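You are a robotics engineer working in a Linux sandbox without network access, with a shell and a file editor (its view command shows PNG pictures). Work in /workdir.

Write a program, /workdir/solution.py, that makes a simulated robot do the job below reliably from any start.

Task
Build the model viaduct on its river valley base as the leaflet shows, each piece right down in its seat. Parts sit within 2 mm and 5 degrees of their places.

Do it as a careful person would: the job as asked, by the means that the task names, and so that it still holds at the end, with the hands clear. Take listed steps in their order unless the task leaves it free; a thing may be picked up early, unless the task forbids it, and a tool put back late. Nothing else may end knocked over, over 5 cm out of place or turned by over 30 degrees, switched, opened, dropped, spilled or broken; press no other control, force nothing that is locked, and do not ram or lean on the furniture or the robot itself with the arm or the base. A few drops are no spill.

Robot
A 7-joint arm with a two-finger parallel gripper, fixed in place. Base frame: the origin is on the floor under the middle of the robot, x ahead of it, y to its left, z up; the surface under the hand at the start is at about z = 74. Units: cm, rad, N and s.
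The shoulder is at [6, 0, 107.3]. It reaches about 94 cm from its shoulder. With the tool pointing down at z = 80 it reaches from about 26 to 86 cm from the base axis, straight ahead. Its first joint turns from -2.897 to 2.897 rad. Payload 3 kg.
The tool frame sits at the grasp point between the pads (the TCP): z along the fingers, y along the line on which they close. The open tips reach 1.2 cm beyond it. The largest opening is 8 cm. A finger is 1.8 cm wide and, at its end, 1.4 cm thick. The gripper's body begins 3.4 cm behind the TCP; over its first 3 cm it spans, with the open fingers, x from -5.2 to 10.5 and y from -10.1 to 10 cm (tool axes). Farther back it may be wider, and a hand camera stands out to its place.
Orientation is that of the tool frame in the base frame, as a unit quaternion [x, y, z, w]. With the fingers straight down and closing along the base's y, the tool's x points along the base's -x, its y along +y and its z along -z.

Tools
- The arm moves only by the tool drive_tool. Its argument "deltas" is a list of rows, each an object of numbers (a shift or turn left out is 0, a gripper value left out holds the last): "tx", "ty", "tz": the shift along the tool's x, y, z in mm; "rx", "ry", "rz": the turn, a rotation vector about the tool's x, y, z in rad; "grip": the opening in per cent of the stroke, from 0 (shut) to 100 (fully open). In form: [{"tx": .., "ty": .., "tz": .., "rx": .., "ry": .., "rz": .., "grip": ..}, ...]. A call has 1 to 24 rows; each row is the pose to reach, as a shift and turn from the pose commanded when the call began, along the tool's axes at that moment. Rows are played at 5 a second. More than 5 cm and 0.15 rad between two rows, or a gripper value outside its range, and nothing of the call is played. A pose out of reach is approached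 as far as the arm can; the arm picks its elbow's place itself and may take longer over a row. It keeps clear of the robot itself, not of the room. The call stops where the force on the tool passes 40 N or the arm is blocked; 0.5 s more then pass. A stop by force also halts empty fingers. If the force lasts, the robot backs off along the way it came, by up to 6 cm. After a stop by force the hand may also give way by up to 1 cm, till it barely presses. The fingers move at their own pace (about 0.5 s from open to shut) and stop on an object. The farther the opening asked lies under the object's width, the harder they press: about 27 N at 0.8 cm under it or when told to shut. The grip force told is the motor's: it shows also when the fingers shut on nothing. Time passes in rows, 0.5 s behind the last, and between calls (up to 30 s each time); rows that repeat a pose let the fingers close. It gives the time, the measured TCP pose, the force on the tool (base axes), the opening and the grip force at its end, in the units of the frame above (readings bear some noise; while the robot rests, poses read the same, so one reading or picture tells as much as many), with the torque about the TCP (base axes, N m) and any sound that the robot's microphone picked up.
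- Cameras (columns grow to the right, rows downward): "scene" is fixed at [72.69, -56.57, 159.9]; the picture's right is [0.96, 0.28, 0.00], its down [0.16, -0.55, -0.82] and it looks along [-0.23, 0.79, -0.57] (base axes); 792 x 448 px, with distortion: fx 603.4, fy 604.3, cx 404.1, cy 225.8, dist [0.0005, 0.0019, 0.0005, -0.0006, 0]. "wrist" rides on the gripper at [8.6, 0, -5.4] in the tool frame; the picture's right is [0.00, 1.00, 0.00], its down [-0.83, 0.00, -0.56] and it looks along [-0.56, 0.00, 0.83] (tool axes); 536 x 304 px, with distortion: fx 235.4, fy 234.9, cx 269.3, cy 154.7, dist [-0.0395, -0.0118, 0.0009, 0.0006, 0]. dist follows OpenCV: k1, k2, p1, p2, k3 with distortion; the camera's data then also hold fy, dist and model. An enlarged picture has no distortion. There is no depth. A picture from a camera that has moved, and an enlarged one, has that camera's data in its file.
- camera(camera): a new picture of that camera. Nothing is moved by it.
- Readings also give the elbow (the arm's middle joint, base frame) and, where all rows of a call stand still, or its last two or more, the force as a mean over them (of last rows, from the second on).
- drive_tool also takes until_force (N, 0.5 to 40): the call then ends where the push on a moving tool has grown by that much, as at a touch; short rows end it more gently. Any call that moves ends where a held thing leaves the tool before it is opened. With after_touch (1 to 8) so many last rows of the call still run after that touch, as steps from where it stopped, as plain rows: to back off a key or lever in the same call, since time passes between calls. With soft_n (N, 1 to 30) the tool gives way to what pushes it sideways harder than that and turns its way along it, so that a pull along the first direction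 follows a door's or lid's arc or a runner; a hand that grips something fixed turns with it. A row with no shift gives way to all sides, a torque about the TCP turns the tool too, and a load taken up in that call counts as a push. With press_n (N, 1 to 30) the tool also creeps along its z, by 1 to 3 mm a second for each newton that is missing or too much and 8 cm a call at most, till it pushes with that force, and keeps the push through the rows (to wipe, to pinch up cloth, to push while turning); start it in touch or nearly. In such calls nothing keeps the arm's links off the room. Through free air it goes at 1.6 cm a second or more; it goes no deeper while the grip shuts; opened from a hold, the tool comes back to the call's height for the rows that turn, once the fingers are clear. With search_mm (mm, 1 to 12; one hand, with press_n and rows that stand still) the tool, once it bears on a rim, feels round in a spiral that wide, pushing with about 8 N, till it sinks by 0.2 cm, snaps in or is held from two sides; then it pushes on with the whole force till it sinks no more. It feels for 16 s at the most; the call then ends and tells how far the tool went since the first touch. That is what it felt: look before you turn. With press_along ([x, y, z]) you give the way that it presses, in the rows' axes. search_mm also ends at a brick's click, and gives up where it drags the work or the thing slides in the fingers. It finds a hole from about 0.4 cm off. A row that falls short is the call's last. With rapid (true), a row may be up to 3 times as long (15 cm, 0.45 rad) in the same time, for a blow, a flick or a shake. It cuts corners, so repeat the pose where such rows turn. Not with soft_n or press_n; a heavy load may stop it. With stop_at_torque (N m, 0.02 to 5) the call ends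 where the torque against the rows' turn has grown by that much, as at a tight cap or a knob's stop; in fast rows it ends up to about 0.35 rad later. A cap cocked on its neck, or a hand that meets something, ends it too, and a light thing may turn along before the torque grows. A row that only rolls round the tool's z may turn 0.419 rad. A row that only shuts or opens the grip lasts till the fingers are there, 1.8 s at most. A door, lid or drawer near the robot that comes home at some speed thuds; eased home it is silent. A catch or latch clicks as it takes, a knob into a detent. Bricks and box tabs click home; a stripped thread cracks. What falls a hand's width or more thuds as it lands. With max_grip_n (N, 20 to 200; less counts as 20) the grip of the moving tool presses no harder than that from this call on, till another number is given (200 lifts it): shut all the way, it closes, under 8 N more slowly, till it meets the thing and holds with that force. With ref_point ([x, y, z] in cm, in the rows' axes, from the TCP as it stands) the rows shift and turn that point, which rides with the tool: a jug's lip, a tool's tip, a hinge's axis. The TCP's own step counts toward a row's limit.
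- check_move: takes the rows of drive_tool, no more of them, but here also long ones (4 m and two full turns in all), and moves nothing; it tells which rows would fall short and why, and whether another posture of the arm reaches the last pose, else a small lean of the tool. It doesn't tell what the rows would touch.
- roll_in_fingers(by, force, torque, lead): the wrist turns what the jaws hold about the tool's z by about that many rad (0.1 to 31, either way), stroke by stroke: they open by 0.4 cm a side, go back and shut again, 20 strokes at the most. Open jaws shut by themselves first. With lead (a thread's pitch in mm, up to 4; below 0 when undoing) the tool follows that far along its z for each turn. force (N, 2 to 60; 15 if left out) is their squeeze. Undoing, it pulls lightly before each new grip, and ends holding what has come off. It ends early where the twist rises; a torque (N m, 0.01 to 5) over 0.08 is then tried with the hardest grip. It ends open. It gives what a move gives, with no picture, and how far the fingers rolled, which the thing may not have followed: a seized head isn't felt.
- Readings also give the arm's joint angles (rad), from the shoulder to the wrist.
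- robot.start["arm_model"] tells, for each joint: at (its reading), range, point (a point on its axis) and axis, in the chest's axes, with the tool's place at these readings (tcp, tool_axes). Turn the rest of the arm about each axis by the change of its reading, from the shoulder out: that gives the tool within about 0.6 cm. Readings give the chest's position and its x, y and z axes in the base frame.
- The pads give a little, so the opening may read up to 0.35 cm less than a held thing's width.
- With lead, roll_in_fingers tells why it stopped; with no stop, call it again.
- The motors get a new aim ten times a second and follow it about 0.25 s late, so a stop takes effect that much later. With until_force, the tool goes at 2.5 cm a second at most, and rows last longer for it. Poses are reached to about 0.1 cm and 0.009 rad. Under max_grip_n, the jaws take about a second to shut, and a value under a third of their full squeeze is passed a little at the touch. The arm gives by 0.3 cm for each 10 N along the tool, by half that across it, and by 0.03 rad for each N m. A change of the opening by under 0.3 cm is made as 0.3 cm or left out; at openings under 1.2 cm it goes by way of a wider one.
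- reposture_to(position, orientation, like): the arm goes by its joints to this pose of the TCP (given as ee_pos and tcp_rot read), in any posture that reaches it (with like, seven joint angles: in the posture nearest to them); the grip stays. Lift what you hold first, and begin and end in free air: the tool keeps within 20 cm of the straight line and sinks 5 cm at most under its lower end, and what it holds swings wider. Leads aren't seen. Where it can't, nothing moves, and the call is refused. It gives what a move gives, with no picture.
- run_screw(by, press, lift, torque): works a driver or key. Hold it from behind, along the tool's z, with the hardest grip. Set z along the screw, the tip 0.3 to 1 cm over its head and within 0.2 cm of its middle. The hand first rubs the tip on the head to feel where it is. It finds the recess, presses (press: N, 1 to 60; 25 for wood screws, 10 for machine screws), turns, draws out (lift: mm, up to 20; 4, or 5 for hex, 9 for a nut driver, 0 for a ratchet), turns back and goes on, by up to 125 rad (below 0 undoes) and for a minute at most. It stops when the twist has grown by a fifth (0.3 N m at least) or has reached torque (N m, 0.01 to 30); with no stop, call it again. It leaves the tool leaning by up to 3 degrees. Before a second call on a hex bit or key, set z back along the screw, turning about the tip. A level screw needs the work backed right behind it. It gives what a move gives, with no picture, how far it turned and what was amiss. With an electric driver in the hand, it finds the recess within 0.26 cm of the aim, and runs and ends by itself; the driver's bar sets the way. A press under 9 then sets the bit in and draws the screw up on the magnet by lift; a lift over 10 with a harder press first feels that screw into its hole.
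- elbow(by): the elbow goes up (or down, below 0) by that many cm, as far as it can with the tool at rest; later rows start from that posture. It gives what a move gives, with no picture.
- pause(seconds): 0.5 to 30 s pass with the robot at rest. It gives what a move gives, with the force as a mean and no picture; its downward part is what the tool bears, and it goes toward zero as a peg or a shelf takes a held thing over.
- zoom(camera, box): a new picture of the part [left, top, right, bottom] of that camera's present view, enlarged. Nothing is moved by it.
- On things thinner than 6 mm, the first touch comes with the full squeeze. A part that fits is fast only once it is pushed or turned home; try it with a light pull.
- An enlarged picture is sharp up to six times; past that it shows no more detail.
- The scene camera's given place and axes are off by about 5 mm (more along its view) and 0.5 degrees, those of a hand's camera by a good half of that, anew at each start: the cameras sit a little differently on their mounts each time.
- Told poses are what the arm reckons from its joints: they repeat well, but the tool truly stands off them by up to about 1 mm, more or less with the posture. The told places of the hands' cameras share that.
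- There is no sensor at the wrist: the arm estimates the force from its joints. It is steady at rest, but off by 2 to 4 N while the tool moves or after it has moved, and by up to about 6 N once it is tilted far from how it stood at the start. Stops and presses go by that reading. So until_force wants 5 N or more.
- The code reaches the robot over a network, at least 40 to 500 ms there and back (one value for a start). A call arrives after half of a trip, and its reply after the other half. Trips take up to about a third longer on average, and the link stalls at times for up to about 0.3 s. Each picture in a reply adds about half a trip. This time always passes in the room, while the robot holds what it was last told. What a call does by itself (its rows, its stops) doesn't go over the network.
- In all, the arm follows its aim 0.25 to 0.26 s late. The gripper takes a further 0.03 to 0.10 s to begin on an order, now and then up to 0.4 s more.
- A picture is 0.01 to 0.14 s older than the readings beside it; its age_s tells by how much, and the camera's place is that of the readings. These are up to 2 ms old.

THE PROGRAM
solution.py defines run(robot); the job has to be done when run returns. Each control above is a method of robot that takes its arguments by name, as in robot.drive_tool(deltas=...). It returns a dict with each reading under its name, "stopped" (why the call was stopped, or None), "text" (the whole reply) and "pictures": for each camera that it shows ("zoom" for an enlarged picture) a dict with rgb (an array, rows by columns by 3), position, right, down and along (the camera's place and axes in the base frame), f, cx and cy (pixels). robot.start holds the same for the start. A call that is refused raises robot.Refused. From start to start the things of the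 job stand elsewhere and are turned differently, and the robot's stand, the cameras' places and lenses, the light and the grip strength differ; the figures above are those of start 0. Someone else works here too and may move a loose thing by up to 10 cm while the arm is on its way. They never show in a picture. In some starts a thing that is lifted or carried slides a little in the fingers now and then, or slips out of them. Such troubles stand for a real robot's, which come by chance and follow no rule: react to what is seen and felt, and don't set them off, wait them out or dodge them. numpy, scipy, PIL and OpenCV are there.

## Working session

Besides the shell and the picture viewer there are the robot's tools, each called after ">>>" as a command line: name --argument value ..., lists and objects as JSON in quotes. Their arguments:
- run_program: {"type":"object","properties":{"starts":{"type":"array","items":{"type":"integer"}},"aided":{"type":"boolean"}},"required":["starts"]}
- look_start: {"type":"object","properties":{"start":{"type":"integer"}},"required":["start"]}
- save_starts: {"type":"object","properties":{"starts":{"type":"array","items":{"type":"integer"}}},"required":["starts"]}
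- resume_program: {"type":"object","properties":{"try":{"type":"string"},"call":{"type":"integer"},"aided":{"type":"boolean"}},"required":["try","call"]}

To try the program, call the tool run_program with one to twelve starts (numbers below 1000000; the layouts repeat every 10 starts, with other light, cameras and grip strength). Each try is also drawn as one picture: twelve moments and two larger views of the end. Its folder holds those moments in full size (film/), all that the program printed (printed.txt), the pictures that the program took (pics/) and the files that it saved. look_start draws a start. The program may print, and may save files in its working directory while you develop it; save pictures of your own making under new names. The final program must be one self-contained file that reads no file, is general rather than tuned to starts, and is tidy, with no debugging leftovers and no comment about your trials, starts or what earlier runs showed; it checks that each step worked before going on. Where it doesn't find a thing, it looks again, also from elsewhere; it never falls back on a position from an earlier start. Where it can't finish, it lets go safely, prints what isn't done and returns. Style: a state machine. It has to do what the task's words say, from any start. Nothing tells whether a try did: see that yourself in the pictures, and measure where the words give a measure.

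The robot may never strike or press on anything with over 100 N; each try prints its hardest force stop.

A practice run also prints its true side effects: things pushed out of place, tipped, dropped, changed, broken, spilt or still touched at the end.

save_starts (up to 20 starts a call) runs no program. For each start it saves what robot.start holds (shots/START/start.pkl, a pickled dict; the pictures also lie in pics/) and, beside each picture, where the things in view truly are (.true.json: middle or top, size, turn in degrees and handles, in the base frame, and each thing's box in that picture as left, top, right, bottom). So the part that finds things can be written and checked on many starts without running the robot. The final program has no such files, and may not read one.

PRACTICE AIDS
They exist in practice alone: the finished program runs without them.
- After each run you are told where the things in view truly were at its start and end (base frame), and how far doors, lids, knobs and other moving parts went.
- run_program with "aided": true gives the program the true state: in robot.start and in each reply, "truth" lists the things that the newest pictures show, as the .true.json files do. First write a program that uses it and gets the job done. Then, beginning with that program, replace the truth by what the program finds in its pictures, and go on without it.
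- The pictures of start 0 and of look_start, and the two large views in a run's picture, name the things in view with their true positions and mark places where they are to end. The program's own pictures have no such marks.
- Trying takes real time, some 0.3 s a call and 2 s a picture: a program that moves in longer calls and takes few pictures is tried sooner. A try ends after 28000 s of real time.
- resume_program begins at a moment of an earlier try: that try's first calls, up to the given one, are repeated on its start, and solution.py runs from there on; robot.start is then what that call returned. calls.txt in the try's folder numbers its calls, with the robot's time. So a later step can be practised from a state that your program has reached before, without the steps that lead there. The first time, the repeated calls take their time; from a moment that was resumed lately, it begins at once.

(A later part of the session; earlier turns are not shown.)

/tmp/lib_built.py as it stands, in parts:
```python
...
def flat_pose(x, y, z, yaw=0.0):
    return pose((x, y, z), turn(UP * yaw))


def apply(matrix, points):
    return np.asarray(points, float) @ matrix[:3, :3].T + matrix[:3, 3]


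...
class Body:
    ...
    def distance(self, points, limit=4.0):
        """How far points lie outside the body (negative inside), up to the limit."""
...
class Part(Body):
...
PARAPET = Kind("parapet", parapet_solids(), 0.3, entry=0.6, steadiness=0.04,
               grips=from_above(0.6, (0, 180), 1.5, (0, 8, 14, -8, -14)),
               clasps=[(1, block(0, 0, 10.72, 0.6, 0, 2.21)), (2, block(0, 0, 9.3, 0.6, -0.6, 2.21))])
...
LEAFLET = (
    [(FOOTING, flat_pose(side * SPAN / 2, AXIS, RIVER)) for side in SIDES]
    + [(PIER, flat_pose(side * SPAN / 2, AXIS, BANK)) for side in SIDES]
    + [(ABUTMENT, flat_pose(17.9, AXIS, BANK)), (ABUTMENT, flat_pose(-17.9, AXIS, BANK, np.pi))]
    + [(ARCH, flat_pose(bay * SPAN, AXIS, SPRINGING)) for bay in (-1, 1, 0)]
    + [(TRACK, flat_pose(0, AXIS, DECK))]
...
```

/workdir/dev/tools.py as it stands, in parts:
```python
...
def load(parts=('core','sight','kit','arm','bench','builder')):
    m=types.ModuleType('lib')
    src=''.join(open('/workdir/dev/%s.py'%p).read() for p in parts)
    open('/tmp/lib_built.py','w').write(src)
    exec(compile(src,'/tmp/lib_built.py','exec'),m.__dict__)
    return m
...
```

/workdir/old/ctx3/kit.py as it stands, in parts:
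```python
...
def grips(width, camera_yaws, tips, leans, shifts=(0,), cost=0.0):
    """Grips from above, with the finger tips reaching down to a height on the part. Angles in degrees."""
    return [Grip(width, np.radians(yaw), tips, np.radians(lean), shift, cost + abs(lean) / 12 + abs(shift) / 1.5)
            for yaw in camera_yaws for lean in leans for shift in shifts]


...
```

```bash
cd /workdir; sed -n 291,570p dev/builder.py; cat dev/devhook.py dev/trailer.py dev/q.py
```

```text
        tool = part.pose @ self.job.grip.tool
        views = self.tour([self.above(raised(tool @ pose((17, 0, 0)), 7), 2.5)])
        end = pose(apply(tool, (19, 0, 0)), part.pose[:3, :3])
        if not self.refit_part(views, part, end, (3, 1, 1, 1, 0.3, 0.3)):
            return self.lose(part, "is not where it was")
        return self.approach

    def approach(self):
        """Hovers over the part and looks whether it lies where, and which way round, it is thought to."""
        job, part = self.job, self.job.part
        aim = part.in_jaws(job.grip) @ job.grip.tool
        if not self.travel(self.above(aim, 1.8), job.taking):
            return self.setback("the way is blocked", 2, self.select)
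        views = [self.cameras.look("wrist", part.corners, 2.0)]
        if not self.refit_part(views, part):
            return self.lose(part, "is not where it was")
        if part.kind is ABUTMENT:
            turn_to_fit(views, part, self.bench.things, 0.05)
        if offset(part.in_jaws(job.grip) @ job.grip.tool, aim) > 0.6:
            return self.setback("the part keeps moving", 5, self.select)
        return self.grasp

    def grasp(self):
        arm, job, part = self.arm, self.job, self.job.part
        aim = part.in_jaws(job.grip) @ job.grip.tool
        over = raised(aim, arm.aim[2, 3] - aim[2, 3] - 0.5)
        arm.follow(arm.path(arm.aim, over, 0.5) + arm.path(over, aim, 0.65), until_force=8)
        if offset(arm.tool, aim) < 0.35:
            if arm.stopped:
                arm.slide(UP * 0.2)
            arm.set_opening(0)
            if not self.dropped():
                # The jaws centre and square the part, so only a miss within their plane remains.
                miss = pose_twist(inverse(arm.tool) @ aim) * (1, 0, 1, 0, 1, 0)
                job.gripped = job.held = twist_pose(miss) @ inverse(job.grip.tool)
                self.carrying = True
                self.measure_held([self.cameras.look("wrist", part.corners)], GRIPPED)
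                return self.carry
            arm.set_opening(job.taking)
        arm.move(self.above(arm.aim, 1.8), 1.5)
        return self.setback(f"the {part.kind.name} could not be gripped", 3, self.approach)

    def carry(self):
        arm = self.arm
        arrived = arm.slide(UP * 1.5, 0.7) and self.travel(self.above(self.hover(0), 1.0))
        if self.dropped():
            return self.slipped_out()
        if not arrived:
            return self.setback("the way is blocked", 2, self.carry)
        return self.set_down if self.job.step is None else self.align

    def measure_held(self, views, priors=HELD):
        arm, job = self.arm, self.job
        job.part.pose = arm.tool @ job.gripped
        found = refit(views, [job.part], self.bench.things, arm.tool, priors, 0.35)
        job.held = inverse(arm.tool) @ job.part.pose
        if priors is not HELD or offset(job.held, job.gripped) > 0.2:
            job.gripped = job.held
        return found

    # ---- putting it down

    def lower(self, height, aside, step, force, touching=True):
        """Sets the part over its goal (with `aside` None: leaves it as it is), then goes straight down to a height."""
        arm, held = self.arm, self.job.held
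        goal, now = (self.hover(height, aside or 0) @ held)[:3, 3], (arm.tool @ held)[:3, 3]
        shift = (goal - now) * (UP if aside is None else 1) + (arm.tool - arm.aim)[:3, 3]
        over = pose(shift * (1, 1, 0) - UP * 0.15) @ arm.aim
        return arm.follow([over] + arm.path(over, pose(shift) @ arm.aim, step), None, touching, until_force=force)

    def set_down(self):
        """Stands the part on a tray."""
        if self.measure_held([self.cameras.look("wrist")]):
            self.arm.move(self.above(self.hover(0), 1.0), 0.5, until_force=8)
        self.lower(0.3, 0, 0.6, 8) and self.lower(-0.8, None, 0.15, 6)
        return self.slipped_out() if self.dropped() else self.release

    def measure(self):
        """Finds the held part and the model in the same pictures, so that the camera's errors cancel."""
        arm, job = self.arm, self.job
        job.part.pose = arm.tool @ job.held
        views = self.pictures_of(np.vstack([job.part.corners, apply(self.target(), job.part.shape.hull)]))
        return self.refit_model(views, self.target()) & self.measure_held(views)

    def straighten(self, height, aside):
        """Corrects the hand till the part hangs true over its goal."""
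        arm, job = self.arm, self.job
        for _ in range(6):
            aim = self.hover(height, aside)
            askew = pose(job.part.pose[:3, 3], self.target()[:3, :3])
            if (offset(aim @ job.held, job.part.pose, job.part.shape.hull, 2) < 0.3
                    and offset(askew, job.part.pose, job.part.shape.hull) < 0.2
                    and offset(askew, job.part.pose, job.part.kind.foot, 2) < 0.055 + job.part.shape.radius / 300):
                break
            if not arm.nudge(aim, self.bench.base.pose[:3, 0]):
                return False
            self.measure()
        return True

    def descend(self, height, aside):
        """Lowers the part freely to a height, measures it there and straightens it."""
        if not self.lower(height, aside, 0.45, 7, touching=False):
            return False
        self.measure()
        return self.straighten(height, 0)

    def feel(self, height):
        """Lowers the part just into a narrow place, and feels for the way in if it comes to bear on the rim."""
        self.lower(height, 0, 0.25, 10)
        if self.height_left() > height + 0.15 and not self.dropped():
            self.arm.feel_down()
        return self.height_left() < height + 0.15

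    def align(self):
        """Brings the part down to just over the first narrow place: a gap between two neighbours, or its seat."""
        bench, job = self.bench, self.job
        bench.lay_flat(bench.base.pose)
        if not self.measure():
            return self.setback(f"the {job.part.kind.name} is not to be seen over its seat", 3, self.look_aside)
        sides, top = bench.neighbours(job.step)
        between, aside = len(sides) == 2, -0.2 * sum(sides)
        if (self.straighten(job.part.pose[2, 3] - self.target()[2, 3], aside)
                and self.descend(top + 0.4 if between else job.part.kind.entry + 0.6, aside)):
            return self.pass_between if between else self.insert
        return self.back_off

    def pass_between(self):
        top, pause = self.bench.neighbours(self.job.step)[1], self.job.part.kind.entry + 0.6
        passed = self.feel(top - 0.32) and (self.height_left() < pause or self.descend(pause, None))
        return self.insert if passed else self.back_off

    def insert(self):
        """Pushes the part home. A parapet would turn in the fingers on the rim, so it is always felt in first."""
        job = self.job
        if self.height_left() < 0.2:
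            self.lower(-0.8, None, 0.2, PUSH)
        elif job.part.kind is not PARAPET and job.tries % 2 == 0:
            self.lower(-0.8, 0, 0.2, PUSH)
        elif self.feel(job.part.kind.entry - 0.35):
            self.lower(-0.8, None, 0.2, PUSH)
        return self.release if self.height_left() < 0.2 or self.dropped() else self.back_off

    def back_off(self):
        self.arm.move(self.above(self.arm.aim, 1.0), 1.0)
        if self.dropped():
            return self.slipped_out()
        self.job.tries += 1
        return self.setback(f"the {self.job.part.kind.name} does not go down into its seat", 5, self.look_aside)

    def look_aside(self):
        """Looks at the model and the held part from in front of the viaduct."""
        self.travel(raised(pose(-7 * self.bench.base.pose[:3, 1]) @ self.arm.aim, 1))
        if self.dropped():
            return self.slipped_out()
        self.job.part.pose = self.arm.tool @ self.job.held
        views = self.pictures_of(self.job.part.corners)
        self.refit_model(views, self.target(), PUSHED_ASIDE)
        self.measure_held(views, SHAKEN)
        return self.carry

    def release(self):
        arm, job = self.arm, self.job
        job.part.pose = self.target()
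        job.part.stopovers += job.step is None
        arm.set_opening(job.leaving)
        self.carrying = False
        # A part that has slid may catch on a pad with its ledge, so the hand first sinks to where it took hold.
        taken = job.part.pose @ job.grip.tool
        if (arm.tool - taken)[2, 3] > 0.3:
            arm.slide(UP * (taken - arm.aim)[2, 3], 0.3, until_force=8)
        over = self.above(arm.aim, 1.8)
        aside = pose(-4 * self.bench.base.pose[:3, 1] * (job.part.kind is PARAPET and job.step is not None)) @ over
        arm.follow(arm.path(arm.aim, over, 1.5) + arm.path(over, self.above(aside, 1.8), 2.5))
        return self.verify

    # ---- checking

    def seat_gap(self, views, part, step, patch):
        """How far a patch of a part is from its place in the model; infinite if the part is not to be seen there."""
        bench = self.bench
        bench.lay_flat(bench.base.pose)
        part.pose = bench.seat(step)
        self.refit_model(views, part.pose @ pose(patch.mean(axis=0)))
        part.pose = bench.seat(step)
        if not refit(views, [part], bench.things, part.pose @ pose(patch.mean(axis=0)), SEATED, 0.35):
            return np.inf
        return offset(part.pose, bench.seat(step), patch)

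    def check_seat(self, part, step, views):
        """Enters a part as built if it sits in its seat, looking again from elsewhere while in doubt.

        Gives None in that case, else the state that mends it. The long track is checked at each end."""
        skin, front = part.kind.skin, yaw_of(self.bench.base.pose) - np.pi / 2
        patches = [skin[skin[:, 2] > skin[:, 2].max() - 7]]
        if part.kind is TRACK:
            patches, views = [skin[skin[:, 0] * side > 10] for side in SIDES], None
        for patch in patches:
            points, gaps = apply(self.bench.seat(step), patch), []
            for look in chain([views] if views else [], (self.close_look(points, front + by) for by in (0, 0.7))):
                gaps.append((self.seat_gap(look, part, step, patch), part.pose))
                if gaps[-1][0] < 0.25:
                    break
            else:
                for _, part.pose in cheapest_first(gaps)[:1]:
                    return self.setback(f"the {part.kind.name} is not seated", 3, self.select)
                return self.lose(part, "has left its seat")
        self.bench.enter(part, step)
        return None

    def verify(self):
        job, part = self.job, self.job.part
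        views = None if part.kind is TRACK and job.step else self.pictures_of(part.corners)
        there = not views or self.refit_part(views, part)
        if not there and self.came_along():
            return self.setback(f"the {part.kind.name} clings to the hand", 3, self.carry)
        if job.step is not None:
            return self.check_seat(part, job.step, views) or self.select
        return self.select if there else self.lose(part, "has moved")

    def came_along(self):
        """Shuts the jaws to feel whether the part has clung to a finger. If so, it is held again."""
        self.arm.set_opening(0)
        self.carrying = not self.dropped()
        if not self.carrying:
            self.arm.set_opening(self.job.leaving)
        return self.carrying

    def last_look(self):
        """Makes sure that the pieces which nothing holds down are still in their seats."""
        bench = self.bench
        for x in (-SPAN, 0, SPAN):
            steps = [step for step, (kind, seat) in enumerate(LEAFLET) if kind is PARAPET and seat[0, 3] == x]
            views = self.close_look(np.vstack([bench.built[step].corners for step in steps]),
                                    yaw_of(bench.base.pose) - np.pi / 2)
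            for step in steps:
                bench.loose.append(bench.built.pop(step))
                mend = self.check_seat(bench.loose[-1], step, views)
                if mend:
                    return mend
        self.rise_to(30)
        print("The viaduct is built.")
        return None

    # ---- when all else fails

    def start_afresh(self):
        """Puts down what the hand holds, and has stock taken anew."""
        job, done = self.job, len(self.bench.built)
        self.fresh_starts[done] += 1
        self.setbacks.clear()
        self.surveyed = False
        if not self.carrying:
            return self.select
        if self.fresh_starts[done] > 3:
            return self.give_up
        job.part.pose = job.origin
        back = self.bench.placing(job.part, [(0, job.grip, job.taking)], job.part.lie, [job.grip])
        job.step, job.goal, job.tries = None, back.goal if back else job.origin, 0
        return self.carry

    def give_up(self):
        undone = Counter(kind.name for step, (kind, _) in enumerate(LEAFLET) if step not in self.bench.built)
        print("Not done:", ", ".join(f"{count} x {name}" for name, count in undone.items()))
        if self.carrying:
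            self.arm.slide(UP * (TABLE - self.arm.aim[2, 3]), 0.4, until_force=8)
            self.arm.set_opening(self.job.taking)
        self.rise_to(30)
        return None


def run(robot):
    Builder(robot).run()
"""dev-only logging: log.txt, overlays in dbg/, pickled views, state snapshots for resume"""
import os, time, json, pickle, types, traceback, io, zlib
import numpy as np, cv2
import tools
class Stop(Exception): pass
def f(a,n=2): return '['+' '.join('%.*f'%(n,x) for x in np.ravel(a))+']'
def wrap(G):
    L=types.SimpleNamespace(**G)
    def run(robot):
        cfg=json.load(open('/workdir/dev/cfg.json'))
        os.makedirs('dbg',exist_ok=True); os.makedirs('snap',exist_ok=True)
        fh=open('log.txt','w'); t0=time.time(); S=types.SimpleNamespace(calls=0,n=0,clock=0,state='',depth=0,notes=[])
        def log(*a): print(*a,file=fh,flush=True)
        statics={}
        for k in [v for v in G.values() if isinstance(v,L.Kind)]+list(L.TRAYS):
            statics['k'+k.name]=k; statics['s'+k.name]=k.shape
            for i,g in enumerate(k.grips): statics['g%s%d'%(k.name,i)]=g
        statics['top']=L.TOP; statics['finger']=L.FINGER; statics['palm']=L.PALM
        for k,v in G.items():
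            if isinstance(v,type) and v.__module__==L.Kind.__module__: statics['c'+k]=v
        class Proxy:
            Refused=robot.Refused; start=robot.start
            def __getattr__(s,name):
                fn=getattr(robot,name)
                def call(**kw):
                    S.calls+=1; r=fn(**kw); S.clock=r.get('clock',S.clock)
                    if name!='zoom' and 'ee_pos' in r:
                        opt={k:v for k,v in kw.items() if k!='deltas'}
                        T=L.pose(r['ee_pos'],L.Rotation.from_quat(r['tcp_rot']).as_matrix())
                        log('   #%d %s n=%d %s -> %s yaw%.1f lean%.1f F%s gap%.2f/%.0f'%(S.calls,name[:5],len(kw.get('deltas',())),opt or '',f(r['ee_pos']),np.degrees(L.yaw_of(T)),np.degrees(np.arccos(min(1,-T[2,2]))),f(r['contact_force'],1),r['finger_gap'],r['gripper_force']),'J'+f(r['joint angles'],1) if cfg.get('joints') else '',('STOP '+str(r['stopped'])) if r['stopped'] else '', ('SOUND '+str(r['sound'])) if r.get('sound') else '')
                        if r['stopped'] or cfg.get('text'): log('      TEXT',r['text'][:260].replace('\n',' | '))
                    return r
                return call
        proxy=Proxy(); statics['robot']=proxy
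        names={id(v):k[1:] for k,v in statics.items() if k[0]=='s'}
        ids={id(v):k for k,v in statics.items()}
        class P(pickle.Pickler):
            def persistent_id(s,o): return ids.get(id(o))
        class U(pickle.Unpickler):
            def persistent_load(s,k): return statics[k]
        def dump(o,path):
            b=io.BytesIO(); P(b).dump(o); open(path,'wb').write(zlib.compress(b.getvalue(),1))
        def slim(v): return dict(rgb=v.rgb.astype(np.uint8),f=v.f,centre=v.centre,pose=v.pose,screens=[('finger' if b.shape is L.FINGER else 'palm' if b.shape is L.PALM else 'link',b.pose) for b in v.screens])
        loc0,search0,cal0=G['locate'],G['search'],G['calibrate']
        def locate(views,group,scene,frame,sigma,*a,**k):
            if S.depth: return loc0(views,group,scene,frame,sigma,*a,**k)
            before=group[0].pose.copy(); t=time.time()
            rec=dict(views=[slim(v) for v in views],scene=[(names[id(b.shape)],b.pose.copy(),b in group) for b in list(scene)+[g for g in group if g not in scene]],frame=frame,sigma=sigma) if cfg.get('record') else None
            q=loc0(views,group,scene,frame,sigma,*a,**k); S.n+=1
            tw=L.pose_twist(L.inverse(frame)@group[0].pose@L.inverse(before)@frame)
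            name=names[id(group[0].shape)]+('' if hasattr(group[0],'kind') else '(cam)')
            log('   L%03d %s q=%.2f d=%s r=%s (%.1fs)'%(S.n,name,q,f(tw[:3]),f(np.degrees(tw[3:]),1),time.time()-t))
            if rec: rec['q']=q; open('dbg/%03d.pkl'%S.n,'wb').write(zlib.compress(pickle.dumps(rec),1))
            if cfg.get('overlay') or q<0.6:
                sc=[b for b in scene if b not in group]+list(group)
                tools.grid([tools.overlay(L,v,sc,1,group,'L%d %s %s %.2f'%(S.n,S.state,name,q)) for v in views],min(2,len(views)),'dbg/%03d.jpg'%S.n)
            return q
        def search(views,kind,scene,spots,*a,**k):
            S.depth+=1; t=time.time()
            try: r=search0(views,kind,scene,spots,*a,**k)
            finally: S.depth-=1
            if 'rests' in k:
                S.n+=1; log('   S%03d'%S.n)
                open('dbg/%03d_search.pkl'%S.n,'wb').write(zlib.compress(pickle.dumps(dict(views=[slim(v) for v in views],scene=[(b.kind.name,b.pose.copy(),b in r) for b in list(scene)+r],ground=spots,kind=kind.name)),1))
                tools.grid([tools.overlay(L,v,list(scene)+r,1,r,'S%d %s'%(S.n,kind.name)) for v in views],2,'dbg/%03d_search.jpg'%S.n)
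            log('   search %s spots=%d views=%d (%.1fs):'%(kind.name,sum(map(len,spots.values())),len(views),time.time()-t),' '.join(f(p.pose[:3,3])+'%.1f'%np.degrees(L.yaw_of(p.pose))+('' if p.pose[2,2]>.99 else 'TILT%.0f'%np.degrees(np.arccos(np.clip(p.pose[2,2],-1,1)))) for p in r))
            return r
        def calibrate(views,bodies,known):
            t=time.time(); S.n+=1
            if cfg.get('record'): open('dbg/%03d_cal.pkl'%S.n,'wb').write(zlib.compress(pickle.dumps(dict(views=[slim(v) for v in views],scene=[(b.kind.name,b.pose.copy(),True) for b in bodies],known=known)),1))
            c=cal0(views,bodies,known); rise=0; tw=L.pose_twist(known@c)
            log('   calibrate %s %s rise %.3f (%.1fs)'%(f(tw[:3],3),f(tw[3:],4),rise,time.time()-t))
            if cfg.get('overlay'): tools.grid([tools.overlay(L,v,bodies,1) for v in views],3,'dbg/%03d_cal.jpg'%S.n)
            return c
        G.update(locate=locate,search=search,calibrate=calibrate)
        B=L.Builder; sb0=B.setback; fo0=L.Arm.follow
        def follow(self,poses,*a,**k):
            r=fo0(self,poses,*a,**k); log('      miss',f(self.tool[:3,3]-poses[-1][:3,3]),f(L.turn_vector(self.tool[:3,:3]@poses[-1][:3,:3].T)*1000,0)) if len(poses) else 0; return r
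        L.Arm.follow=follow
        def setback(self,reason,*a,**k):
            log('!! SETBACK',reason); S.notes.append('%d:%s'%(len(self.bench.built),reason)); return sb0(self,reason,*a,**k)
        B.setback=setback
        try:
            if cfg.get('resume'):
                b=B.__new__(B); d,name=U(io.BytesIO(zlib.decompress(open(cfg['resume'],'rb').read()))).load(); b.__dict__.update(d)
                [b.__dict__.setdefault(k,v) for k,v in dict(last_seen={},surveyed=True,door_known=False,fresh_starts=L.Counter()).items()]; [p.__dict__.setdefault("stopovers",0) for p in b.bench.things]; b.job and [b.job.__dict__.setdefault(k,v) for k,v in dict(tries=0,gripped=b.job.held,origin=b.job.part.pose).items()]
                state=getattr(b,cfg.get('resume_state') or name); S.calls=int(os.path.basename(cfg['resume']).split('_')[0])
            else:
                b=B(proxy); state=b.first_state() if hasattr(b,'first_state') else b.find_base
                for fr in b.cameras.frames.values(): fr.rgb=None
            while state:
                S.state=state.__name__; j=b.job
                log('%s  [built %d, clock %.0f, real %.0f, call %d]'%(S.state.upper(),len(b.bench.built),S.clock,time.time()-t0,S.calls),
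                    '%s step %s at %s lean %.0f open %s'%(j.part.kind.name,j.step,f(j.part.pose[:3,3]),np.degrees(np.arccos(-j.grip.tool[2,2])),f([j.taking,j.leaving],1)) if j and S.state=='approach' else '')
                if S.state in cfg.get('snap',['select','align']): dump((b.__dict__,S.state),'snap/%04d_%s.pkl'%(S.calls,S.state))
                if S.state=='select' and len(b.bench.built)>=cfg.get('stop_built',99): break
                if len(S.notes)>cfg.get('max_setbacks',99): break
                if 'hook' in cfg:
                    import importlib; state=importlib.import_module(cfg['hook']).before(L,b,state,S,log,cfg) or state
                state=b.advance(state) if hasattr(b,'advance') else state()
            print('built %d calls %d clock %.0f real %.0f'%(len(b.bench.built),S.calls,S.clock,time.time()-t0),'; '.join(S.notes)[:600])
        except Exception:
            log(traceback.format_exc()); print(traceback.format_exc()[-900:])
        finally:
            G.update(locate=loc0,search=search0,calibrate=cal0); B.setback=sb0; L.Arm.follow=fo0; fh.close()
    return run


# ================= DEV TRAILER (never part of the final file) =================
import sys as _sys
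_sys.path.insert(0, '/workdir/dev')
import devhook as _devhook
run = _devhook.wrap(globals())
import re,sys
# q.py RUN built_from n_lines [skip] : very compact log; of each run of L lines on one kind only the first and the best
L=[l for l in open('/workdir/runs/%s/log.txt'%sys.argv[1]).read().split('\n') if ' miss ' not in l and 'TEXT' not in l]
key=sys.argv[2]; key='built %s,'%key if key.isdigit() else key
i=next(k for k,l in enumerate(L) if key in l); out=[]; grp=[]
def flush():
    if grp:
        q=[float(re.search(r'q=(\S+)',g).group(1)) for g in grp]; b=max(range(len(q)),key=lambda k:q[k]+ (0.05 if k<2 else 0))
        out.append(grp[0]+('' if len(grp)==1 else ' (+%d, best %.2f%s)'%(len(grp)-1,q[b],'' if b<2 else ' after'+grp[b-b%2][grp[b-b%2].index(' d='):]))); grp.clear()
for l in L[i:]:
    l=re.sub(r' J\[.*?\]','',l); l=re.sub(r' \(\d+\.\ds\)','',l); l=re.sub(r"\{'until_force': (\S+)\}",r'uf\1',l); l=re.sub(r"\{'press_n.*?\}",'SPIRAL',l)
    l=re.sub(r'  \[built (\d+), clock (\d+), real \d+, call \d+\]',r' b\1',l).replace(' drive ',' ').replace('stopped in row','row').replace('0.00','0').replace('-0 ','0 ')
    m=re.match(r'   L\d+ (.*) q=',l)
    if m:
        if grp and re.match(r'   L\d+ (.*) q=',grp[0]).group(1)!=m.group(1): flush()
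        grp.append(l); continue
    flush(); out.append(l[:135])
flush(); s=int(sys.argv[4]) if len(sys.argv)>4 else 0
print('\n'.join(out[s:s+int(sys.argv[3])]))
```

View /workdir/start0/pics/000_scene.png

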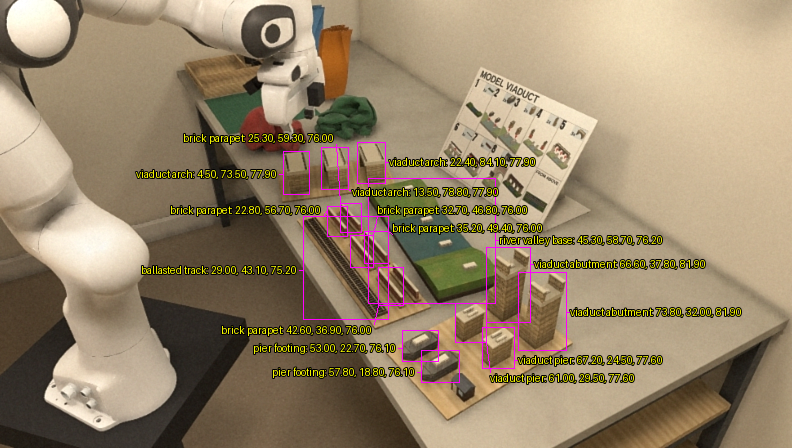

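```bash
cd /workdir; cp -r dev dev_bak_030 2>/dev/null; python3 dev/q.py 030_start52 11 75
```

```text
SELECT b11 
APPROACH b11 parapet step 11 at [24.09 57.67 75.15] lean 0 open [2.4 2.4]
   #246 n=13  -> [24.09 57.64 80.35] yaw-38.8 lean0.2 F[-0.9 -0.3 0.0] gap2.42/0  
   L170 parapet q=0.70 d=[-0.09 -0.01 0] r=[-0.0 0.0 0.0]
GRASP b11 
   #248 n=7 uf8 -> [24.02 57.67 77.84] yaw-38.8 lean0.2 F[-1.4 0.6 1.2] gap2.42/0  
   #249 n=2  -> [24.02 57.67 77.86] yaw-38.8 lean0.2 F[-1.4 0.4 1.4] gap0.53/29  
   L171 parapet q=0.64 d=[-0.05 -0.03 -0.03] r=[-0.1 0.0 0.0] (+1, best 0.64)
CARRY b11 
   #251 n=3  -> [24.05 57.65 79.34] yaw-38.8 lean0.2 F[-0.9 0.4 0.7] gap0.53/29  
   #252 n=24  -> [38.47 56.99 98.00] yaw-122.6 lean0.1 F[-1.9 1.1 -1.9] gap0.53/28  
   #253 n=18  -> [55.57 56.27 96.43] yaw138.9 lean0.3 F[-1.3 -1.1 1.6] gap0.53/29  
ALIGN b11 
   L173 base q=0.64 d=[0.05 0 -0.03] r=[-0.0 0.0 0.2] (+1, best 0.65)
   L175 parapet q=0.69 d=[0 -0.02 -0.01] r=[0.1 -0.0 -0.0] (+1, best 0.71)
   #256 n=10 uf7 -> [55.40 56.49 93.54] yaw138.9 lean0.3 F[-1.2 0.5 1.0] gap0.53/29  
   L177 base q=0.59 d=[0 0 -0.01] r=[0.1 0.0 0.0] (+3, best 0.59)
   L181 parapet q=0.50 d=[0 -0.01 0] r=[0.0 -0.1 0.0] (+7, best 0.50)
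INSERT b11 
   #259 n=6 uf10 -> [55.45 56.34 92.58] yaw138.9 lean0.3 F[-0.4 0.5 0.4] gap0.53/30  
   #260 n=7 uf14.0 -> [55.50 56.37 92.29] yaw139.0 lean0.2 F[-1.6 0.0 11.9] gap0.53/29  
RELEASE b11 
   #261 n=2  -> [55.49 56.36 92.30] yaw139.1 lean0.2 F[-1.4 0.3 0.2] gap2.42/0  
   #262 n=6  -> [52.77 53.27 94.92] yaw139.1 lean0.2 F[-1.6 1.3 0.9] gap2.42/0  
VERIFY b11 
   L189 parapet q=0.56 d=[-0.02 -0.05 0.01] r=[-0.0 -0.0 -0.0] (+3, best 0.56)
   L193 base q=0.61 d=[-0.07 0.02 -0.01] r=[-0.1 0.0 -0.1] (+1, best 0.61)
   L195 parapet q=0.57 d=[0.01 0 0.04] r=[0.0 0.4 0.2] (+3, best 0.57)
SELECT b12 
APPROACH b12 parapet step 12 at [32.69 46.07 75.17] lean 0 open [2.4 2.4]
   #265 n=24  -> [37.40 47.81 95.65] yaw-81.8 lean0.2 F[-1.3 0.6 0.7] gap2.42/0  
   #266 n=16  -> [32.72 46.12 80.39] yaw-39.0 lean0.1 F[-0.7 0.5 -0.1] gap2.42/0  
   L199 parapet q=0.73 d=[-0.08 0.01 0.01] r=[-0.0 -0.0 -0.0]
GRASP b12 
   #268 n=7 uf8 -> [32.63 46.13 77.94] yaw-39.0 lean0.0 F[0.3 0.8 0.4] gap2.42/0  
   #269 n=2  -> [32.61 46.13 77.95] yaw-39.0 lean0.0 F[0.3 0.9 0.6] gap0.55/29  
   L200 parapet q=0.58 d=[-0.03 -0.04 -0.02] r=[-0.1 0.0 0.0] (+3, best 0.58)
CARRY b12 
   #271 n=3  -> [32.58 46.12 79.35] yaw-39.0 lean0.0 F[-0.4 0.6 0.1] gap0.55/28  
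   #272 n=16  -> [47.29 63.31 96.25] yaw-41.0 lean0.4 F[-1.4 0.5 1.9] gap0.55/29  
ALIGN b12 
   L204 base q=0.67 d=[0.11 0.09 0.05] r=[0.0 0.1 -0.1] (+1, best 0.67)
   L206 parapet q=0.67 d=[0 0 -0] r=[-0.1 -0.1 -0.0] (+1, best 0.67)
   #275 n=4 uf7 -> [47.43 63.32 95.09] yaw-41.0 lean0.3 F[-1.7 1.2 0.6] gap0.55/29  
   L208 base q=0.62 d=[0 0.01 -0.03] r=[0.1 0.0 -0.0] (+1, best 0.62)
   L210 parapet q=0.60 d=[0 0 0.01] r=[0.0 -0.0 -0.0] (+1, best 0.62)
PASS_BETWEEN b12 
   #278 n=4 uf10 -> [47.49 63.31 94.55] yaw-41.0 lean0.3 F[-1.6 1.3 3.3] gap0.55/29  
   #279 n=3 uf7 -> [47.40 63.36 93.82] yaw-40.9 lean0.3 F[-2.8 1.5 5.1] gap0.55/29  
   L212 base q=0.61 d=[0.02 0 0] r=[0.0 0.0 0.0] (+1, best 0.61)
   L214 parapet q=0.55 d=[-0.01 -0.01 -0.35] r=[0.0 0.1 -0.2] (+7, best 0.55)
INSERT b12 
   #282 n=8 uf10 -> [47.43 63.38 93.18] yaw-40.9 lean0.5 F[-2.8 0.7 2.7] gap0.55/29 STOP row 8: the force on the tool changed by as muc
   #283 n=2 SPIRAL -> [47.41 63.25 92.55] yaw-39.9 lean1.8 F[3.5 0.9 8.9] gap0.53/29  
BACK_OFF b12 
   #284 n=5  -> [47.18 63.32 95.59] yaw-40.4 lean2.2 F[-1.3 0.3 0.3] gap0.53/29  
!! SETBACK the parapet does not go down into its seat
LOOK_ASIDE b12 
   #285 n=5  -> [42.51 58.03 96.63] yaw-40.2 lean1.8 F[-2.0 0.0 1.5] gap0.53/29  
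   L222 base q=0.66 d=[-0.04 -0.07 -0.03] r=[-0.2 -0.0 -0.0] (+1, best 0.66)
   L224 parapet q=0.44 d=[-0.03 0.02 -0.16] r=[-0.1 3.3 0.2] (+5, best 0.58)
CARRY b12 
   #288 n=3  -> [42.52 58.11 98.07] yaw-40.2 lean1.8 F[-1.0 0.5 0.0] gap0.53/29  
   #289 n=6  -> [47.34 63.27 95.69] yaw-41.2 lean3.8 F[-1.9 -0.1 1.5] gap0.53/29  
ALIGN b12 
   L230 base q=0.66 d=[0.04 0.04 0.07] r=[0.1 0.0 0.0] (+1, best 0.66)
   L232 parapet q=0.70 d=[0 0 -0] r=[-0.0 0.0 -0.0] (+1, best 0.70)
   #292 n=4 uf7 -> [47.44 63.25 94.58] yaw-41.2 lean3.9 F[-0.8 0.6 1.4] gap0.53/29  
   L234 base q=0.65 d=[0.03 0.02 0.01] r=[-0.0 -0.0 0.0] (+1, best 0.65)
   L236 parapet q=0.62 d=[0 0 0.01] r=[-0.0 0.0 -0.0] (+1, best 0.62)
PASS_BETWEEN b12 
   #295 n=4 uf10 -> [47.56 63.22 94.05] yaw-41.2 lean3.5 F[-0.9 0.3 4.2] gap0.53/29  
   #296 n=3 uf7 -> [47.48 63.32 93.52] yaw-41.1 lean3.4 F[-3.3 2.5 6.4] gap0.53/29  
   L238 base q=0.61 d=[-0.01 -0.02 -0.07] r=[0.0 0.1 -0.0] (+1, best 0.66)
   L240 parapet q=0.50 d=[-0.01 0.01 -0.23] r=[-0.0 0.1 -0.5] (+7, best 0.61 after d=[-0.15 0.01 0.01] r=[-0.0 4.6 -0.3])
```

```bash
cd /workdir; cat dev/tools.py dev/slides.py; ls shots; python3 - <<'E'
import json,glob
t=json.load(open(glob.glob('shots/8/**/*scene*.true.json',recursive=True)[0]))
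print(type(t)); 
for x in (t if isinstance(t,list) else t['things'])[:16]: print(x)
E
```

```text
"""dev-only drawing helpers; takes the module namespace of the built program"""
import numpy as np, cv2, pickle, os, time, types
def load(parts=('core','sight','kit','arm','bench','builder')):
    m=types.ModuleType('lib')
    src=''.join(open('/workdir/dev/%s.py'%p).read() for p in parts)
    open('/tmp/lib_built.py','w').write(src)
    exec(compile(src,'/tmp/lib_built.py','exec'),m.__dict__)
    return m
def overlay(L,view,bodies,scale=2,group=None,text=None):
    R=L.Rendering(view,bodies)
    im=cv2.resize(view.rgb.astype(np.uint8),None,fx=scale,fy=scale,interpolation=cv2.INTER_CUBIC)
    group=[b for b in (group if group is not None else bodies) if b in R.first]
    if group:
        E=L.Edges(R,group)
        if len(E.points):
            s,w=L.nearest_steps(E.read(4),np.zeros(len(E.points)),1.6)
            for p,n,ww,tr in zip(view.project(E.points),E.normal,w/E.trust,E.trust):
                t=np.array([-n[1],n[0]])*3.5; f=lambda q:tuple(np.round(((q+.5)*scale-.5)*16).astype(int).tolist())
                cv2.line(im,f(p-t),f(p+t),((0,255,255) if tr==1 else (0,255,0)) if ww>.3 else ((255,0,0) if tr==1 else (255,0,255)),1,cv2.LINE_AA,4)
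    if text: cv2.putText(im,text,(4,14),cv2.FONT_HERSHEY_SIMPLEX,.45,(0,0,0),3,cv2.LINE_AA); cv2.putText(im,text,(4,14),cv2.FONT_HERSHEY_SIMPLEX,.45,(255,255,0),1,cv2.LINE_AA)
    return im
def grid(ims,cols,out):
    h=max(i.shape[0] for i in ims);w=max(i.shape[1] for i in ims)
    W=np.zeros((h*((len(ims)+cols-1)//cols),w*cols,3),np.uint8)
    for k,i in enumerate(ims): W[k//cols*h:k//cols*h+i.shape[0],k%cols*w:k%cols*w+i.shape[1]]=i
    cv2.imwrite(out,W[...,::-1])
def toview(L,p,corr=np.eye(4)):
    rgb=p['rgb']
    if p.get('dist') is not None and np.any(p['dist']):
        K=np.array([[p['f'],0,p['cx']-.5],[0,p.get('fy',p['f']),p['cy']-.5],[0,0,1]]); K2=K.copy(); K2[1,1]=p['f']
        rgb=cv2.undistort(rgb,K,np.array(p['dist'],float),None,K2)
    return L.View(rgb,p['f'],(p['cx']-.5,p['cy']-.5),L.camera_pose(p)@corr)
import zlib
def kinds(L): return {k.name:k for k in [v for v in L.__dict__.values() if isinstance(v,L.Kind)]+list(L.TRAYS)}
def unslim(L,d):
    v=L.View(d['rgb'],d['f'],d['centre'],d['pose'].copy()); v.screens=[L.Body(L.FINGER if n=='finger' else L.PALM,p) for n,p in d['screens']]; return v
def record(L,path):
    r=pickle.loads(zlib.decompress(open(path,'rb').read())); K=kinds(L)
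    views=[unslim(L,v) for v in r['views']]; scene=[L.Part(K[n],p.copy()) for n,p,g in r['scene']]
    return views,scene,[b for b,e in zip(scene,r['scene']) if e[2]],r
def f(a,n=2): return '['+' '.join('%.*f'%(n,x) for x in np.ravel(a))+']'
import re,sys,glob,numpy as np
for r in sys.argv[1:]:
    st='';first=False;acc=None
    for l in open(r+'/log.txt'):
        m=re.match(r'([A-Z_]+)  \[built (\d+)',l)
        if m:
            prev,st,b=st,m.group(1),m.group(2); first=prev=='CARRY' and st in('ALIGN','SET_DOWN'); last=None
        m=re.match(r'   L(\d+) (.*) q=(\S+) d=\[(.*?)\] r=\[(.*?)\]',l)
        if m and first and m.group(2)!='base':
            d=np.array(m.group(4).split(),float); rr=np.array(m.group(5).split(),float)
            if float(m.group(3))>0.4:
                first=False
                if abs(d).max()>0.2 or abs(rr).max()>1.5: print(r[5:],b,l.strip()[:90])
        if 'slipped' in l or 'not where' in l or 'SOUND' in l: print(r[5:],b,l.strip()[:40],l.strip()[-60:] if 'SOUND' in l else '')
0
1
2
20
21
22
23
24
25
26
27
28
29
3
4
5
6
7
8
9
<class 'dict'>
{'name': 'river valley base', 'centre': [44.8, 58.1, 76.2], 'size': [44.0, 15.0, 4.4], 'yaw': -43.0, 'tilt': 0, 'foot_top_z': [74.0, 78.4], 'box': [296, 138, 420, 296]}
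{'name': 'pier footing', 'centre': [51.8, 24.3, 76.1], 'size': [3.2, 8.6, 3.0], 'yaw': -44.0, 'tilt': 0, 'foot_top_z': [74.6, 77.6], 'box': [457, 140, 490, 160]}
{'name': 'viaduct pier', 'centre': [60.3, 30.4, 77.6], 'size': [2.8, 5.3, 6.1], 'yaw': -44.0, 'tilt': 0, 'foot_top_z': [74.6, 80.7], 'box': [428, 118, 450, 144]}
{'name': 'viaduct abutment', 'centre': [66.7, 38.1, 81.9], 'size': [4.7, 5.8, 14.6], 'yaw': -44.0, 'tilt': 0, 'foot_top_z': [74.6, 89.2], 'box': [389, 81, 415, 140]}
{'name': 'pier footing', 'centre': [56.3, 20.0, 76.1], 'size': [3.2, 8.6, 3.0], 'yaw': -44.0, 'tilt': 0, 'foot_top_z': [74.6, 77.6], 'box': [464, 125, 495, 143]}
{'name': 'viaduct pier', 'centre': [66.1, 24.8, 77.6], 'size': [2.8, 5.3, 6.1], 'yaw': -44.0, 'tilt': 0, 'foot_top_z': [74.6, 80.7], 'box': [436, 99, 458, 125]}
{'name': 'viaduct abutment', 'centre': [73.3, 31.8, 81.9], 'size': [4.7, 5.8, 14.6], 'yaw': -44.0, 'tilt': 0, 'foot_top_z': [74.6, 89.2], 'box': [401, 61, 426, 119]}
{'name': 'viaduct arch', 'centre': [4.8, 70.7, 77.9], 'size': [10.7, 5.8, 6.6], 'yaw': -50.0, 'tilt': 0, 'foot_top_z': [74.6, 81.2], 'box': [355, 330, 408, 403]}
{'name': 'viaduct arch', 'centre': [12.8, 77.4, 77.9], 'size': [10.7, 5.8, 6.6], 'yaw': -50.0, 'tilt': 0, 'foot_top_z': [74.6, 81.2], 'box': [306, 311, 360, 381]}
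{'name': 'viaduct arch', 'centre': [20.8, 84.1, 77.9], 'size': [10.7, 5.8, 6.6], 'yaw': -50.0, 'tilt': 0, 'foot_top_z': [74.6, 81.2], 'box': [260, 291, 316, 360]}
{'name': 'ballasted track', 'centre': [28.9, 44.8, 75.2], 'size': [39.0, 3.4, 1.3], 'yaw': -45.0, 'tilt': 0, 'foot_top_z': [74.6, 75.9], 'box': [409, 179, 473, 312]}
{'name': 'brick parapet', 'centre': [22.6, 58.3, 76.0], 'size': [10.7, 0.6, 2.8], 'yaw': -45.0, 'tilt': 0, 'foot_top_z': [74.6, 77.4], 'box': [393, 257, 411, 302]}
{'name': 'brick parapet', 'centre': [32.6, 48.5, 76.0], 'size': [10.7, 0.6, 2.8], 'yaw': -45.0, 'tilt': 0, 'foot_top_z': [74.6, 77.4], 'box': [414, 211, 431, 251]}
{'name': 'brick parapet', 'centre': [42.6, 38.6, 76.0], 'size': [10.7, 0.6, 2.8], 'yaw': -45.0, 'tilt': 0, 'foot_top_z': [74.6, 77.4], 'box': [433, 171, 449, 208]}
{'name': 'brick parapet', 'centre': [25.1, 60.8, 76.0], 'size': [10.7, 0.6, 2.8], 'yaw': -45.0, 'tilt': 0, 'foot_top_z': [74.6, 77.4], 'box': [376, 252, 396, 296]}
{'name': 'brick parapet', 'centre': [35.1, 51.0, 76.0], 'size': [10.7, 0.6, 2.8], 'yaw': -45.0, 'tilt': 0, 'foot_top_z': [74.6, 77.4], 'box': [399, 207, 416, 247]}
```

```bash
cd /workdir; grep -h "slipped out" runs/*/log.txt | sort | uniq -c; for r in runs/0*; do n=$(grep -c "^GRASP" $r/log.txt 2>/dev/null); s=$(awk '/^GRASP/{g++} /slipped out/{printf " slip@%d(%s)",g,$4}' $r/log.txt 2>/dev/null); [ -n "$s" ] && echo $r $n $s; done; python3 dev/slides.py 2>&1 | tail -30
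```

```text
      1 !! SETBACK the abutment slipped out
      3 !! SETBACK the arch slipped out
      1 !! SETBACK the hut slipped out
      3 !! SETBACK the parapet slipped out
      1 !! SETBACK the part slipped out
      2 !! SETBACK the pier footing slipped out
runs/012_start2 12 slip@12(part)
runs/019_start31 18 slip@18(hut)
runs/019_start36 18 slip@9(arch)
runs/021_start44 19 slip@7(abutment)
runs/022_start46 6 slip@1(parapet) slip@3(parapet) slip@5(parapet)
runs/025_start40 22 slip@10(arch)
runs/030_start51 2 slip@2(pier)
runs/030_start56 12 slip@1(pier) slip@10(arch)
```

```bash
cd /workdir; cat > dev/layouts.py <<'E'
import json,glob,numpy as np,tools
def truth(s):
    out={}
    for fn in glob.glob('/workdir/shots/%d/**/*.true.json'%s,recursive=True):
        t=json.load(open(fn))
        for x in (t if isinstance(t,list) else t['things']): out[(x['name'],tuple(x['centre']))]=x
    return list(out.values())
E
cd dev; python3 - <<'E'
import tools,numpy as np,layouts
L=tools.load()
for s in list(range(10))+list(range(20,30)):
    T=layouts.truth(s); b=[x for x in T if 'base' in x['name']][0]
    B=L.flat_pose(*b['centre'][:2],74,np.radians(b['yaw']))
    model=[L.Part(L.BASE,B)]+[L.Part(k,B@p) for k,p in L.LEAFLET[:10]]
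    row=[]
    for x in T:
        if 'parapet' in x['name']:
            P=L.flat_pose(*x['centre'][:2],75.2,np.radians(x['yaw'])); loc=L.apply(np.linalg.inv(B),P[:3,3])
            tool=P@L.PARAPET.grips[0].tool
            room=min(bd.distance(L.apply(tool,L.PALM_SKIN),3).min() for bd in model)
            row.append('(%.1f,%.1f):%.2f'%(loc[0],loc[1],room))
    print(s,b['yaw'],'dyaw',x['yaw']-b['yaw'],len(row),' '.join(row[3:]))
E
```

```text
0 -52.0 dyaw 7.0 5 (-12.8,-15.4):3.00 (1.1,-13.7):2.00
1 -50.0 dyaw 5.0 5 (-11.4,-14.5):3.00 (2.6,-13.3):2.00
2 -41.0 dyaw 2.0 5 (-14.0,-15.3):3.00 (0.0,-14.8):3.00
3 -47.0 dyaw 1.0 5 (-13.4,-12.5):1.00 (0.5,-12.4):1.00
4 -50.0 dyaw 1.0 5 (-13.2,-14.4):3.00 (0.8,-14.1):3.00
5 -40.0 dyaw -6.0 5 (-16.8,-12.0):0.00 (-2.9,-13.4):2.00
6 -41.0 dyaw -4.0 5 (-14.5,-12.7):1.00 (-0.5,-13.7):2.00
7 -40.0 dyaw -4.0 5 (-15.0,-13.2):2.00 (-1.0,-14.2):3.00
8 -43.0 dyaw -2.0 5 (-16.2,-11.5):0.00 (-2.3,-11.8):0.00
9 -44.0 dyaw -1.0 5 (-13.7,-11.1):0.00 (0.3,-11.4):0.00
20 -52.0 dyaw 7.0 5 (-12.8,-15.4):3.00 (1.1,-13.7):2.00
21 -50.0 dyaw 5.0 5 (-11.4,-14.5):3.00 (2.6,-13.3):2.00
22 -41.0 dyaw 2.0 5 (-14.0,-15.3):3.00 (0.0,-14.8):3.00
23 -47.0 dyaw 1.0 5 (-13.4,-12.5):1.00 (0.5,-12.4):1.00
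24 -50.0 dyaw 1.0 5 (-13.2,-14.4):3.00 (0.8,-14.1):3.00
25 -40.0 dyaw -6.0 5 (-16.8,-12.0):0.00 (-2.9,-13.4):2.00
26 -41.0 dyaw -4.0 5 (-14.5,-12.7):1.00 (-0.5,-13.7):2.00
27 -40.0 dyaw -4.0 5 (-15.0,-13.2):2.00 (-1.0,-14.2):3.00
28 -43.0 dyaw -2.0 5 (-16.2,-11.5):0.00 (-2.3,-11.8):0.00
29 -44.0 dyaw -1.0 5 (-13.7,-11.1):0.00 (0.3,-11.4):0.00
```

```bash
cd /workdir/dev; python3 - <<'E'
import tools,numpy as np,layouts
L=tools.load()
for s in (3,5,6,8,9):
    T=layouts.truth(s); b=[x for x in T if 'base' in x['name']][0]
    B=L.flat_pose(*b['centre'][:2],74,np.radians(b['yaw']))
    model=[L.Part(L.BASE,B)]+[L.Part(k,B@p) for k,p in L.LEAFLET[:10]]
    row=[]
    ps=[x for x in T if 'parapet' in x['name']]
    cs=[np.array(x['centre'][:2]) for x in ps[3:]]; cs.append(2*cs[1]-cs[0])
    for c in cs:
            P=L.flat_pose(*c,75.2,np.radians(ps[0]['yaw'])); loc=L.apply(np.linalg.inv(B),P[:3,3])
            tool=P@L.PARAPET.grips[0].tool
            room=min(bd.distance(L.apply(tool,L.PALM_SKIN),3.).min() for bd in model)
            row.append('(%.1f,%.1f):%.2f'%(loc[0],loc[1],room))
    print(s,' '.join(row))
E
cd ..; python3 dev/q.py 030_start59 8 110 0 | cut -c1-130 | grep -v "^   L" | head -70
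```

```text
3 (-13.4,-12.5):1.47 (0.5,-12.4):1.33 (14.4,-12.2):1.20
5 (-16.8,-12.0):0.86 (-2.9,-13.4):2.22 (11.1,-14.7):3.00
6 (-14.5,-12.7):1.62 (-0.5,-13.7):2.60 (13.4,-14.7):3.00
8 (-16.2,-11.5):0.40 (-2.3,-11.8):0.75 (11.7,-12.2):1.09
9 (-13.7,-11.1):0.35 (0.3,-11.4):0.36 (14.3,-11.6):0.61
SELECT b8 
APPROACH b8 parapet step None at [35.22 49.35 75.18] lean 0 open [2.4 2.4]
   #196 n=11  -> [35.29 49.33 82.07] yaw-44.8 lean0.2 F[0.2 -0.9 -0.6] gap2.42/0  
GRASP b8 
   #198 n=10 uf8 -> [35.29 49.36 77.83] yaw-44.8 lean0.1 F[-0.2 -0.7 4.3] gap2.42/0  
   #199 n=2  -> [35.29 49.36 77.84] yaw-44.8 lean0.1 F[0.1 -0.8 4.4] gap0.55/34  
CARRY b8 
   #201 n=3  -> [35.25 49.39 79.32] yaw-44.8 lean0.1 F[0.4 1.0 -0.2] gap0.55/34  
   #202 n=24  -> [58.51 42.11 97.93] yaw-134.2 lean0.3 F[-1.0 -1.4 1.6] gap0.55/34  
   #203 n=11  -> [65.84 39.84 88.37] yaw-162.5 lean0.2 F[-0.4 -2.3 2.4] gap0.55/34  
SET_DOWN b8 
   #205 n=1 uf8 -> [65.85 39.92 88.31] yaw-163.0 lean0.2 F[0.0 -2.1 2.0] gap0.55/34  
   #206 n=23 uf8 -> [65.84 39.88 78.15] yaw-163.0 lean0.2 F[-0.5 -0.5 2.2] gap0.55/34  
   #207 n=10 uf6 -> [65.82 39.87 77.80] yaw-163.0 lean0.2 F[-1.9 -0.6 2.2] gap0.55/34 STOP row 7: the force on the tool changed by
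RELEASE b8 
   #208 n=2  -> [65.82 39.87 77.80] yaw-163.0 lean0.2 F[-1.5 -0.3 1.7] gap2.44/0  
   #209 n=13  -> [65.78 39.83 90.58] yaw-163.0 lean0.2 F[0.3 0.5 -0.2] gap2.44/0  
VERIFY b8 
   #212 n=2  -> [65.78 39.84 90.58] yaw-163.0 lean0.2 F[0.4 0.6 -0.1] gap0/24  
   #213 n=2  -> [65.78 39.84 90.58] yaw-163.0 lean0.2 F[0.2 0.5 -0.2] gap2.39/0  
!! SETBACK the parapet has moved
SEEK b8 
   #214 n=2  -> [65.79 39.86 94.98] yaw-163.0 lean0.1 F[-0.2 -0.1 -0.3] gap2.39/0  
   #215 n=2  -> [65.79 39.86 94.98] yaw-163.0 lean0.1 F[-0.4 0.0 0.1] gap7.99/0  
   #216 n=15  -> [65.68 30.57 95.94] yaw-91.3 lean0.2 F[-1.4 -0.2 0.3] gap7.99/0  
   #218 n=20  -> [56.78 41.76 95.98] yaw168.6 lean0.3 F[1.4 -1.0 0.7] gap7.99/0  
   #220 n=24  -> [61.68 44.93 96.01] yaw-63.6 lean0.3 F[-0.3 -0.5 1.2] gap7.99/0  
   #221 n=24  -> [66.98 48.48 96.05] yaw74.9 lean0.3 F[0.6 -1.0 1.3] gap7.99/0  
   #222 n=2  -> [67.06 48.59 96.05] yaw78.8 lean0.3 F[0.1 -1.1 1.2] gap7.99/0  
   S134
   search parapet spots=6917 views=3: [65.38 40.65 74.84]-163.2TILT90
SELECT b8 
APPROACH b8 parapet step None at [65.38 40.65 74.91] lean 90 open [4.6 4.6]
   #224 n=24  -> [66.03 44.72 95.95] yaw-53.2 lean0.3 F[1.3 1.4 1.8] gap4.61/0  
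   #225 n=23  -> [65.13 41.48 90.59] yaw-163.3 lean0.3 F[-0.7 -0.8 2.2] gap4.61/0  
GRASP b8 
   #227 n=24 uf8 -> [65.47 41.49 78.68] yaw-163.3 lean0.3 F[-0.4 -0.2 2.9] gap4.61/0  
   #228 n=7 uf8 -> [65.51 41.56 76.06] yaw-163.3 lean0.3 F[-0.6 -0.2 2.8] gap4.61/0  
   #229 n=2  -> [65.49 41.52 76.02] yaw-163.3 lean0.4 F[-1.0 -0.6 3.0] gap2.73/34  
CARRY b8 
   #231 n=3  -> [65.40 41.50 77.43] yaw-163.3 lean0.2 F[-0.4 0.0 -0.9] gap2.73/34  
   #232 n=17  -> [60.61 28.98 77.23] yaw-162.7 lean1.0 F[0.5 -0.2 0.9] gap2.73/34  
SET_DOWN b8 
   #234 n=1 uf8 -> [60.60 28.97 77.23] yaw-162.7 lean1.0 F[0.2 -0.3 0.9] gap2.73/34  
   #235 n=3 uf8 -> [60.53 28.98 76.54] yaw-162.7 lean1.0 F[1.6 0.0 1.8] gap2.73/34  
   #236 n=10 uf6 -> [60.58 28.97 76.01] yaw-162.7 lean0.9 F[0.9 -0.1 2.4] gap2.73/34 STOP row 8: the force on the tool changed by 
RELEASE b8 
   #237 n=2  -> [60.58 28.97 76.01] yaw-162.7 lean0.9 F[1.0 -0.2 2.1] gap4.63/0  
   #238 n=3  -> [60.54 28.98 78.24] yaw-162.7 lean0.9 F[1.9 0.2 -0.3] gap4.63/0  
VERIFY b8 
SELECT b8 
APPROACH b8 arch step 8 at [14.91 78.04 74.58] lean 0 open [7.6 7.6]
   #241 n=24  -> [21.96 70.51 95.70] yaw-69.5 lean0.6 F[0.8 -0.3 -0.1] gap7.63/0  
   #242 n=10  -> [14.81 78.10 84.10] yaw-52.7 lean0.2 F[0.5 -0.9 0.9] gap7.63/0  
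GRASP b8 
   #244 n=8 uf8 -> [14.82 78.02 80.77] yaw-52.6 lean0.1 F[0.5 -0.9 2.0] gap7.63/0  
   #245 n=2  -> [14.91 78.03 80.77] yaw-52.6 lean0.1 F[0.3 -1.5 2.3] gap5.78/35  
CARRY b8 
   #247 n=3  -> [14.92 78.06 82.26] yaw-52.7 lean0.1 F[0.7 -1.6 -1.3] gap5.78/34  
   #248 n=22  -> [44.23 59.34 96.97] yaw-44.2 lean0.2 F[0.8 -0.3 -0.8] gap5.78/34  
ALIGN b8 
   #251 n=3 uf7 -> [44.37 59.28 96.38] yaw-44.2 lean0.1 F[0.6 0.0 -0.3] gap5.78/34  
PASS_BETWEEN b8 
   #254 n=4 uf10 -> [44.39 59.28 95.70] yaw-44.2 lean0.2 F[0.5 -0.2 -0.5] gap5.78/34  
   #255 n=16 uf7 -> [44.35 59.30 90.55] yaw-44.2 lean0.2 F[-0.3 0.2 -0.2] gap5.78/34  
INSERT b8 
   #258 n=14 uf14.0 -> [44.36 59.28 89.26] yaw-44.0 lean0.1 F[-2.3 -3.3 12.3] gap5.78/34  
RELEASE b8 
   #259 n=2  -> [44.35 59.26 89.26] yaw-44.2 lean0.1 F[-0.4 0.1 2.0] gap7.57/0  
   #260 n=5  -> [44.34 59.24 92.81] yaw-44.2 lean0.1 F[-0.2 0.6 -0.2] gap7.57/0  
```

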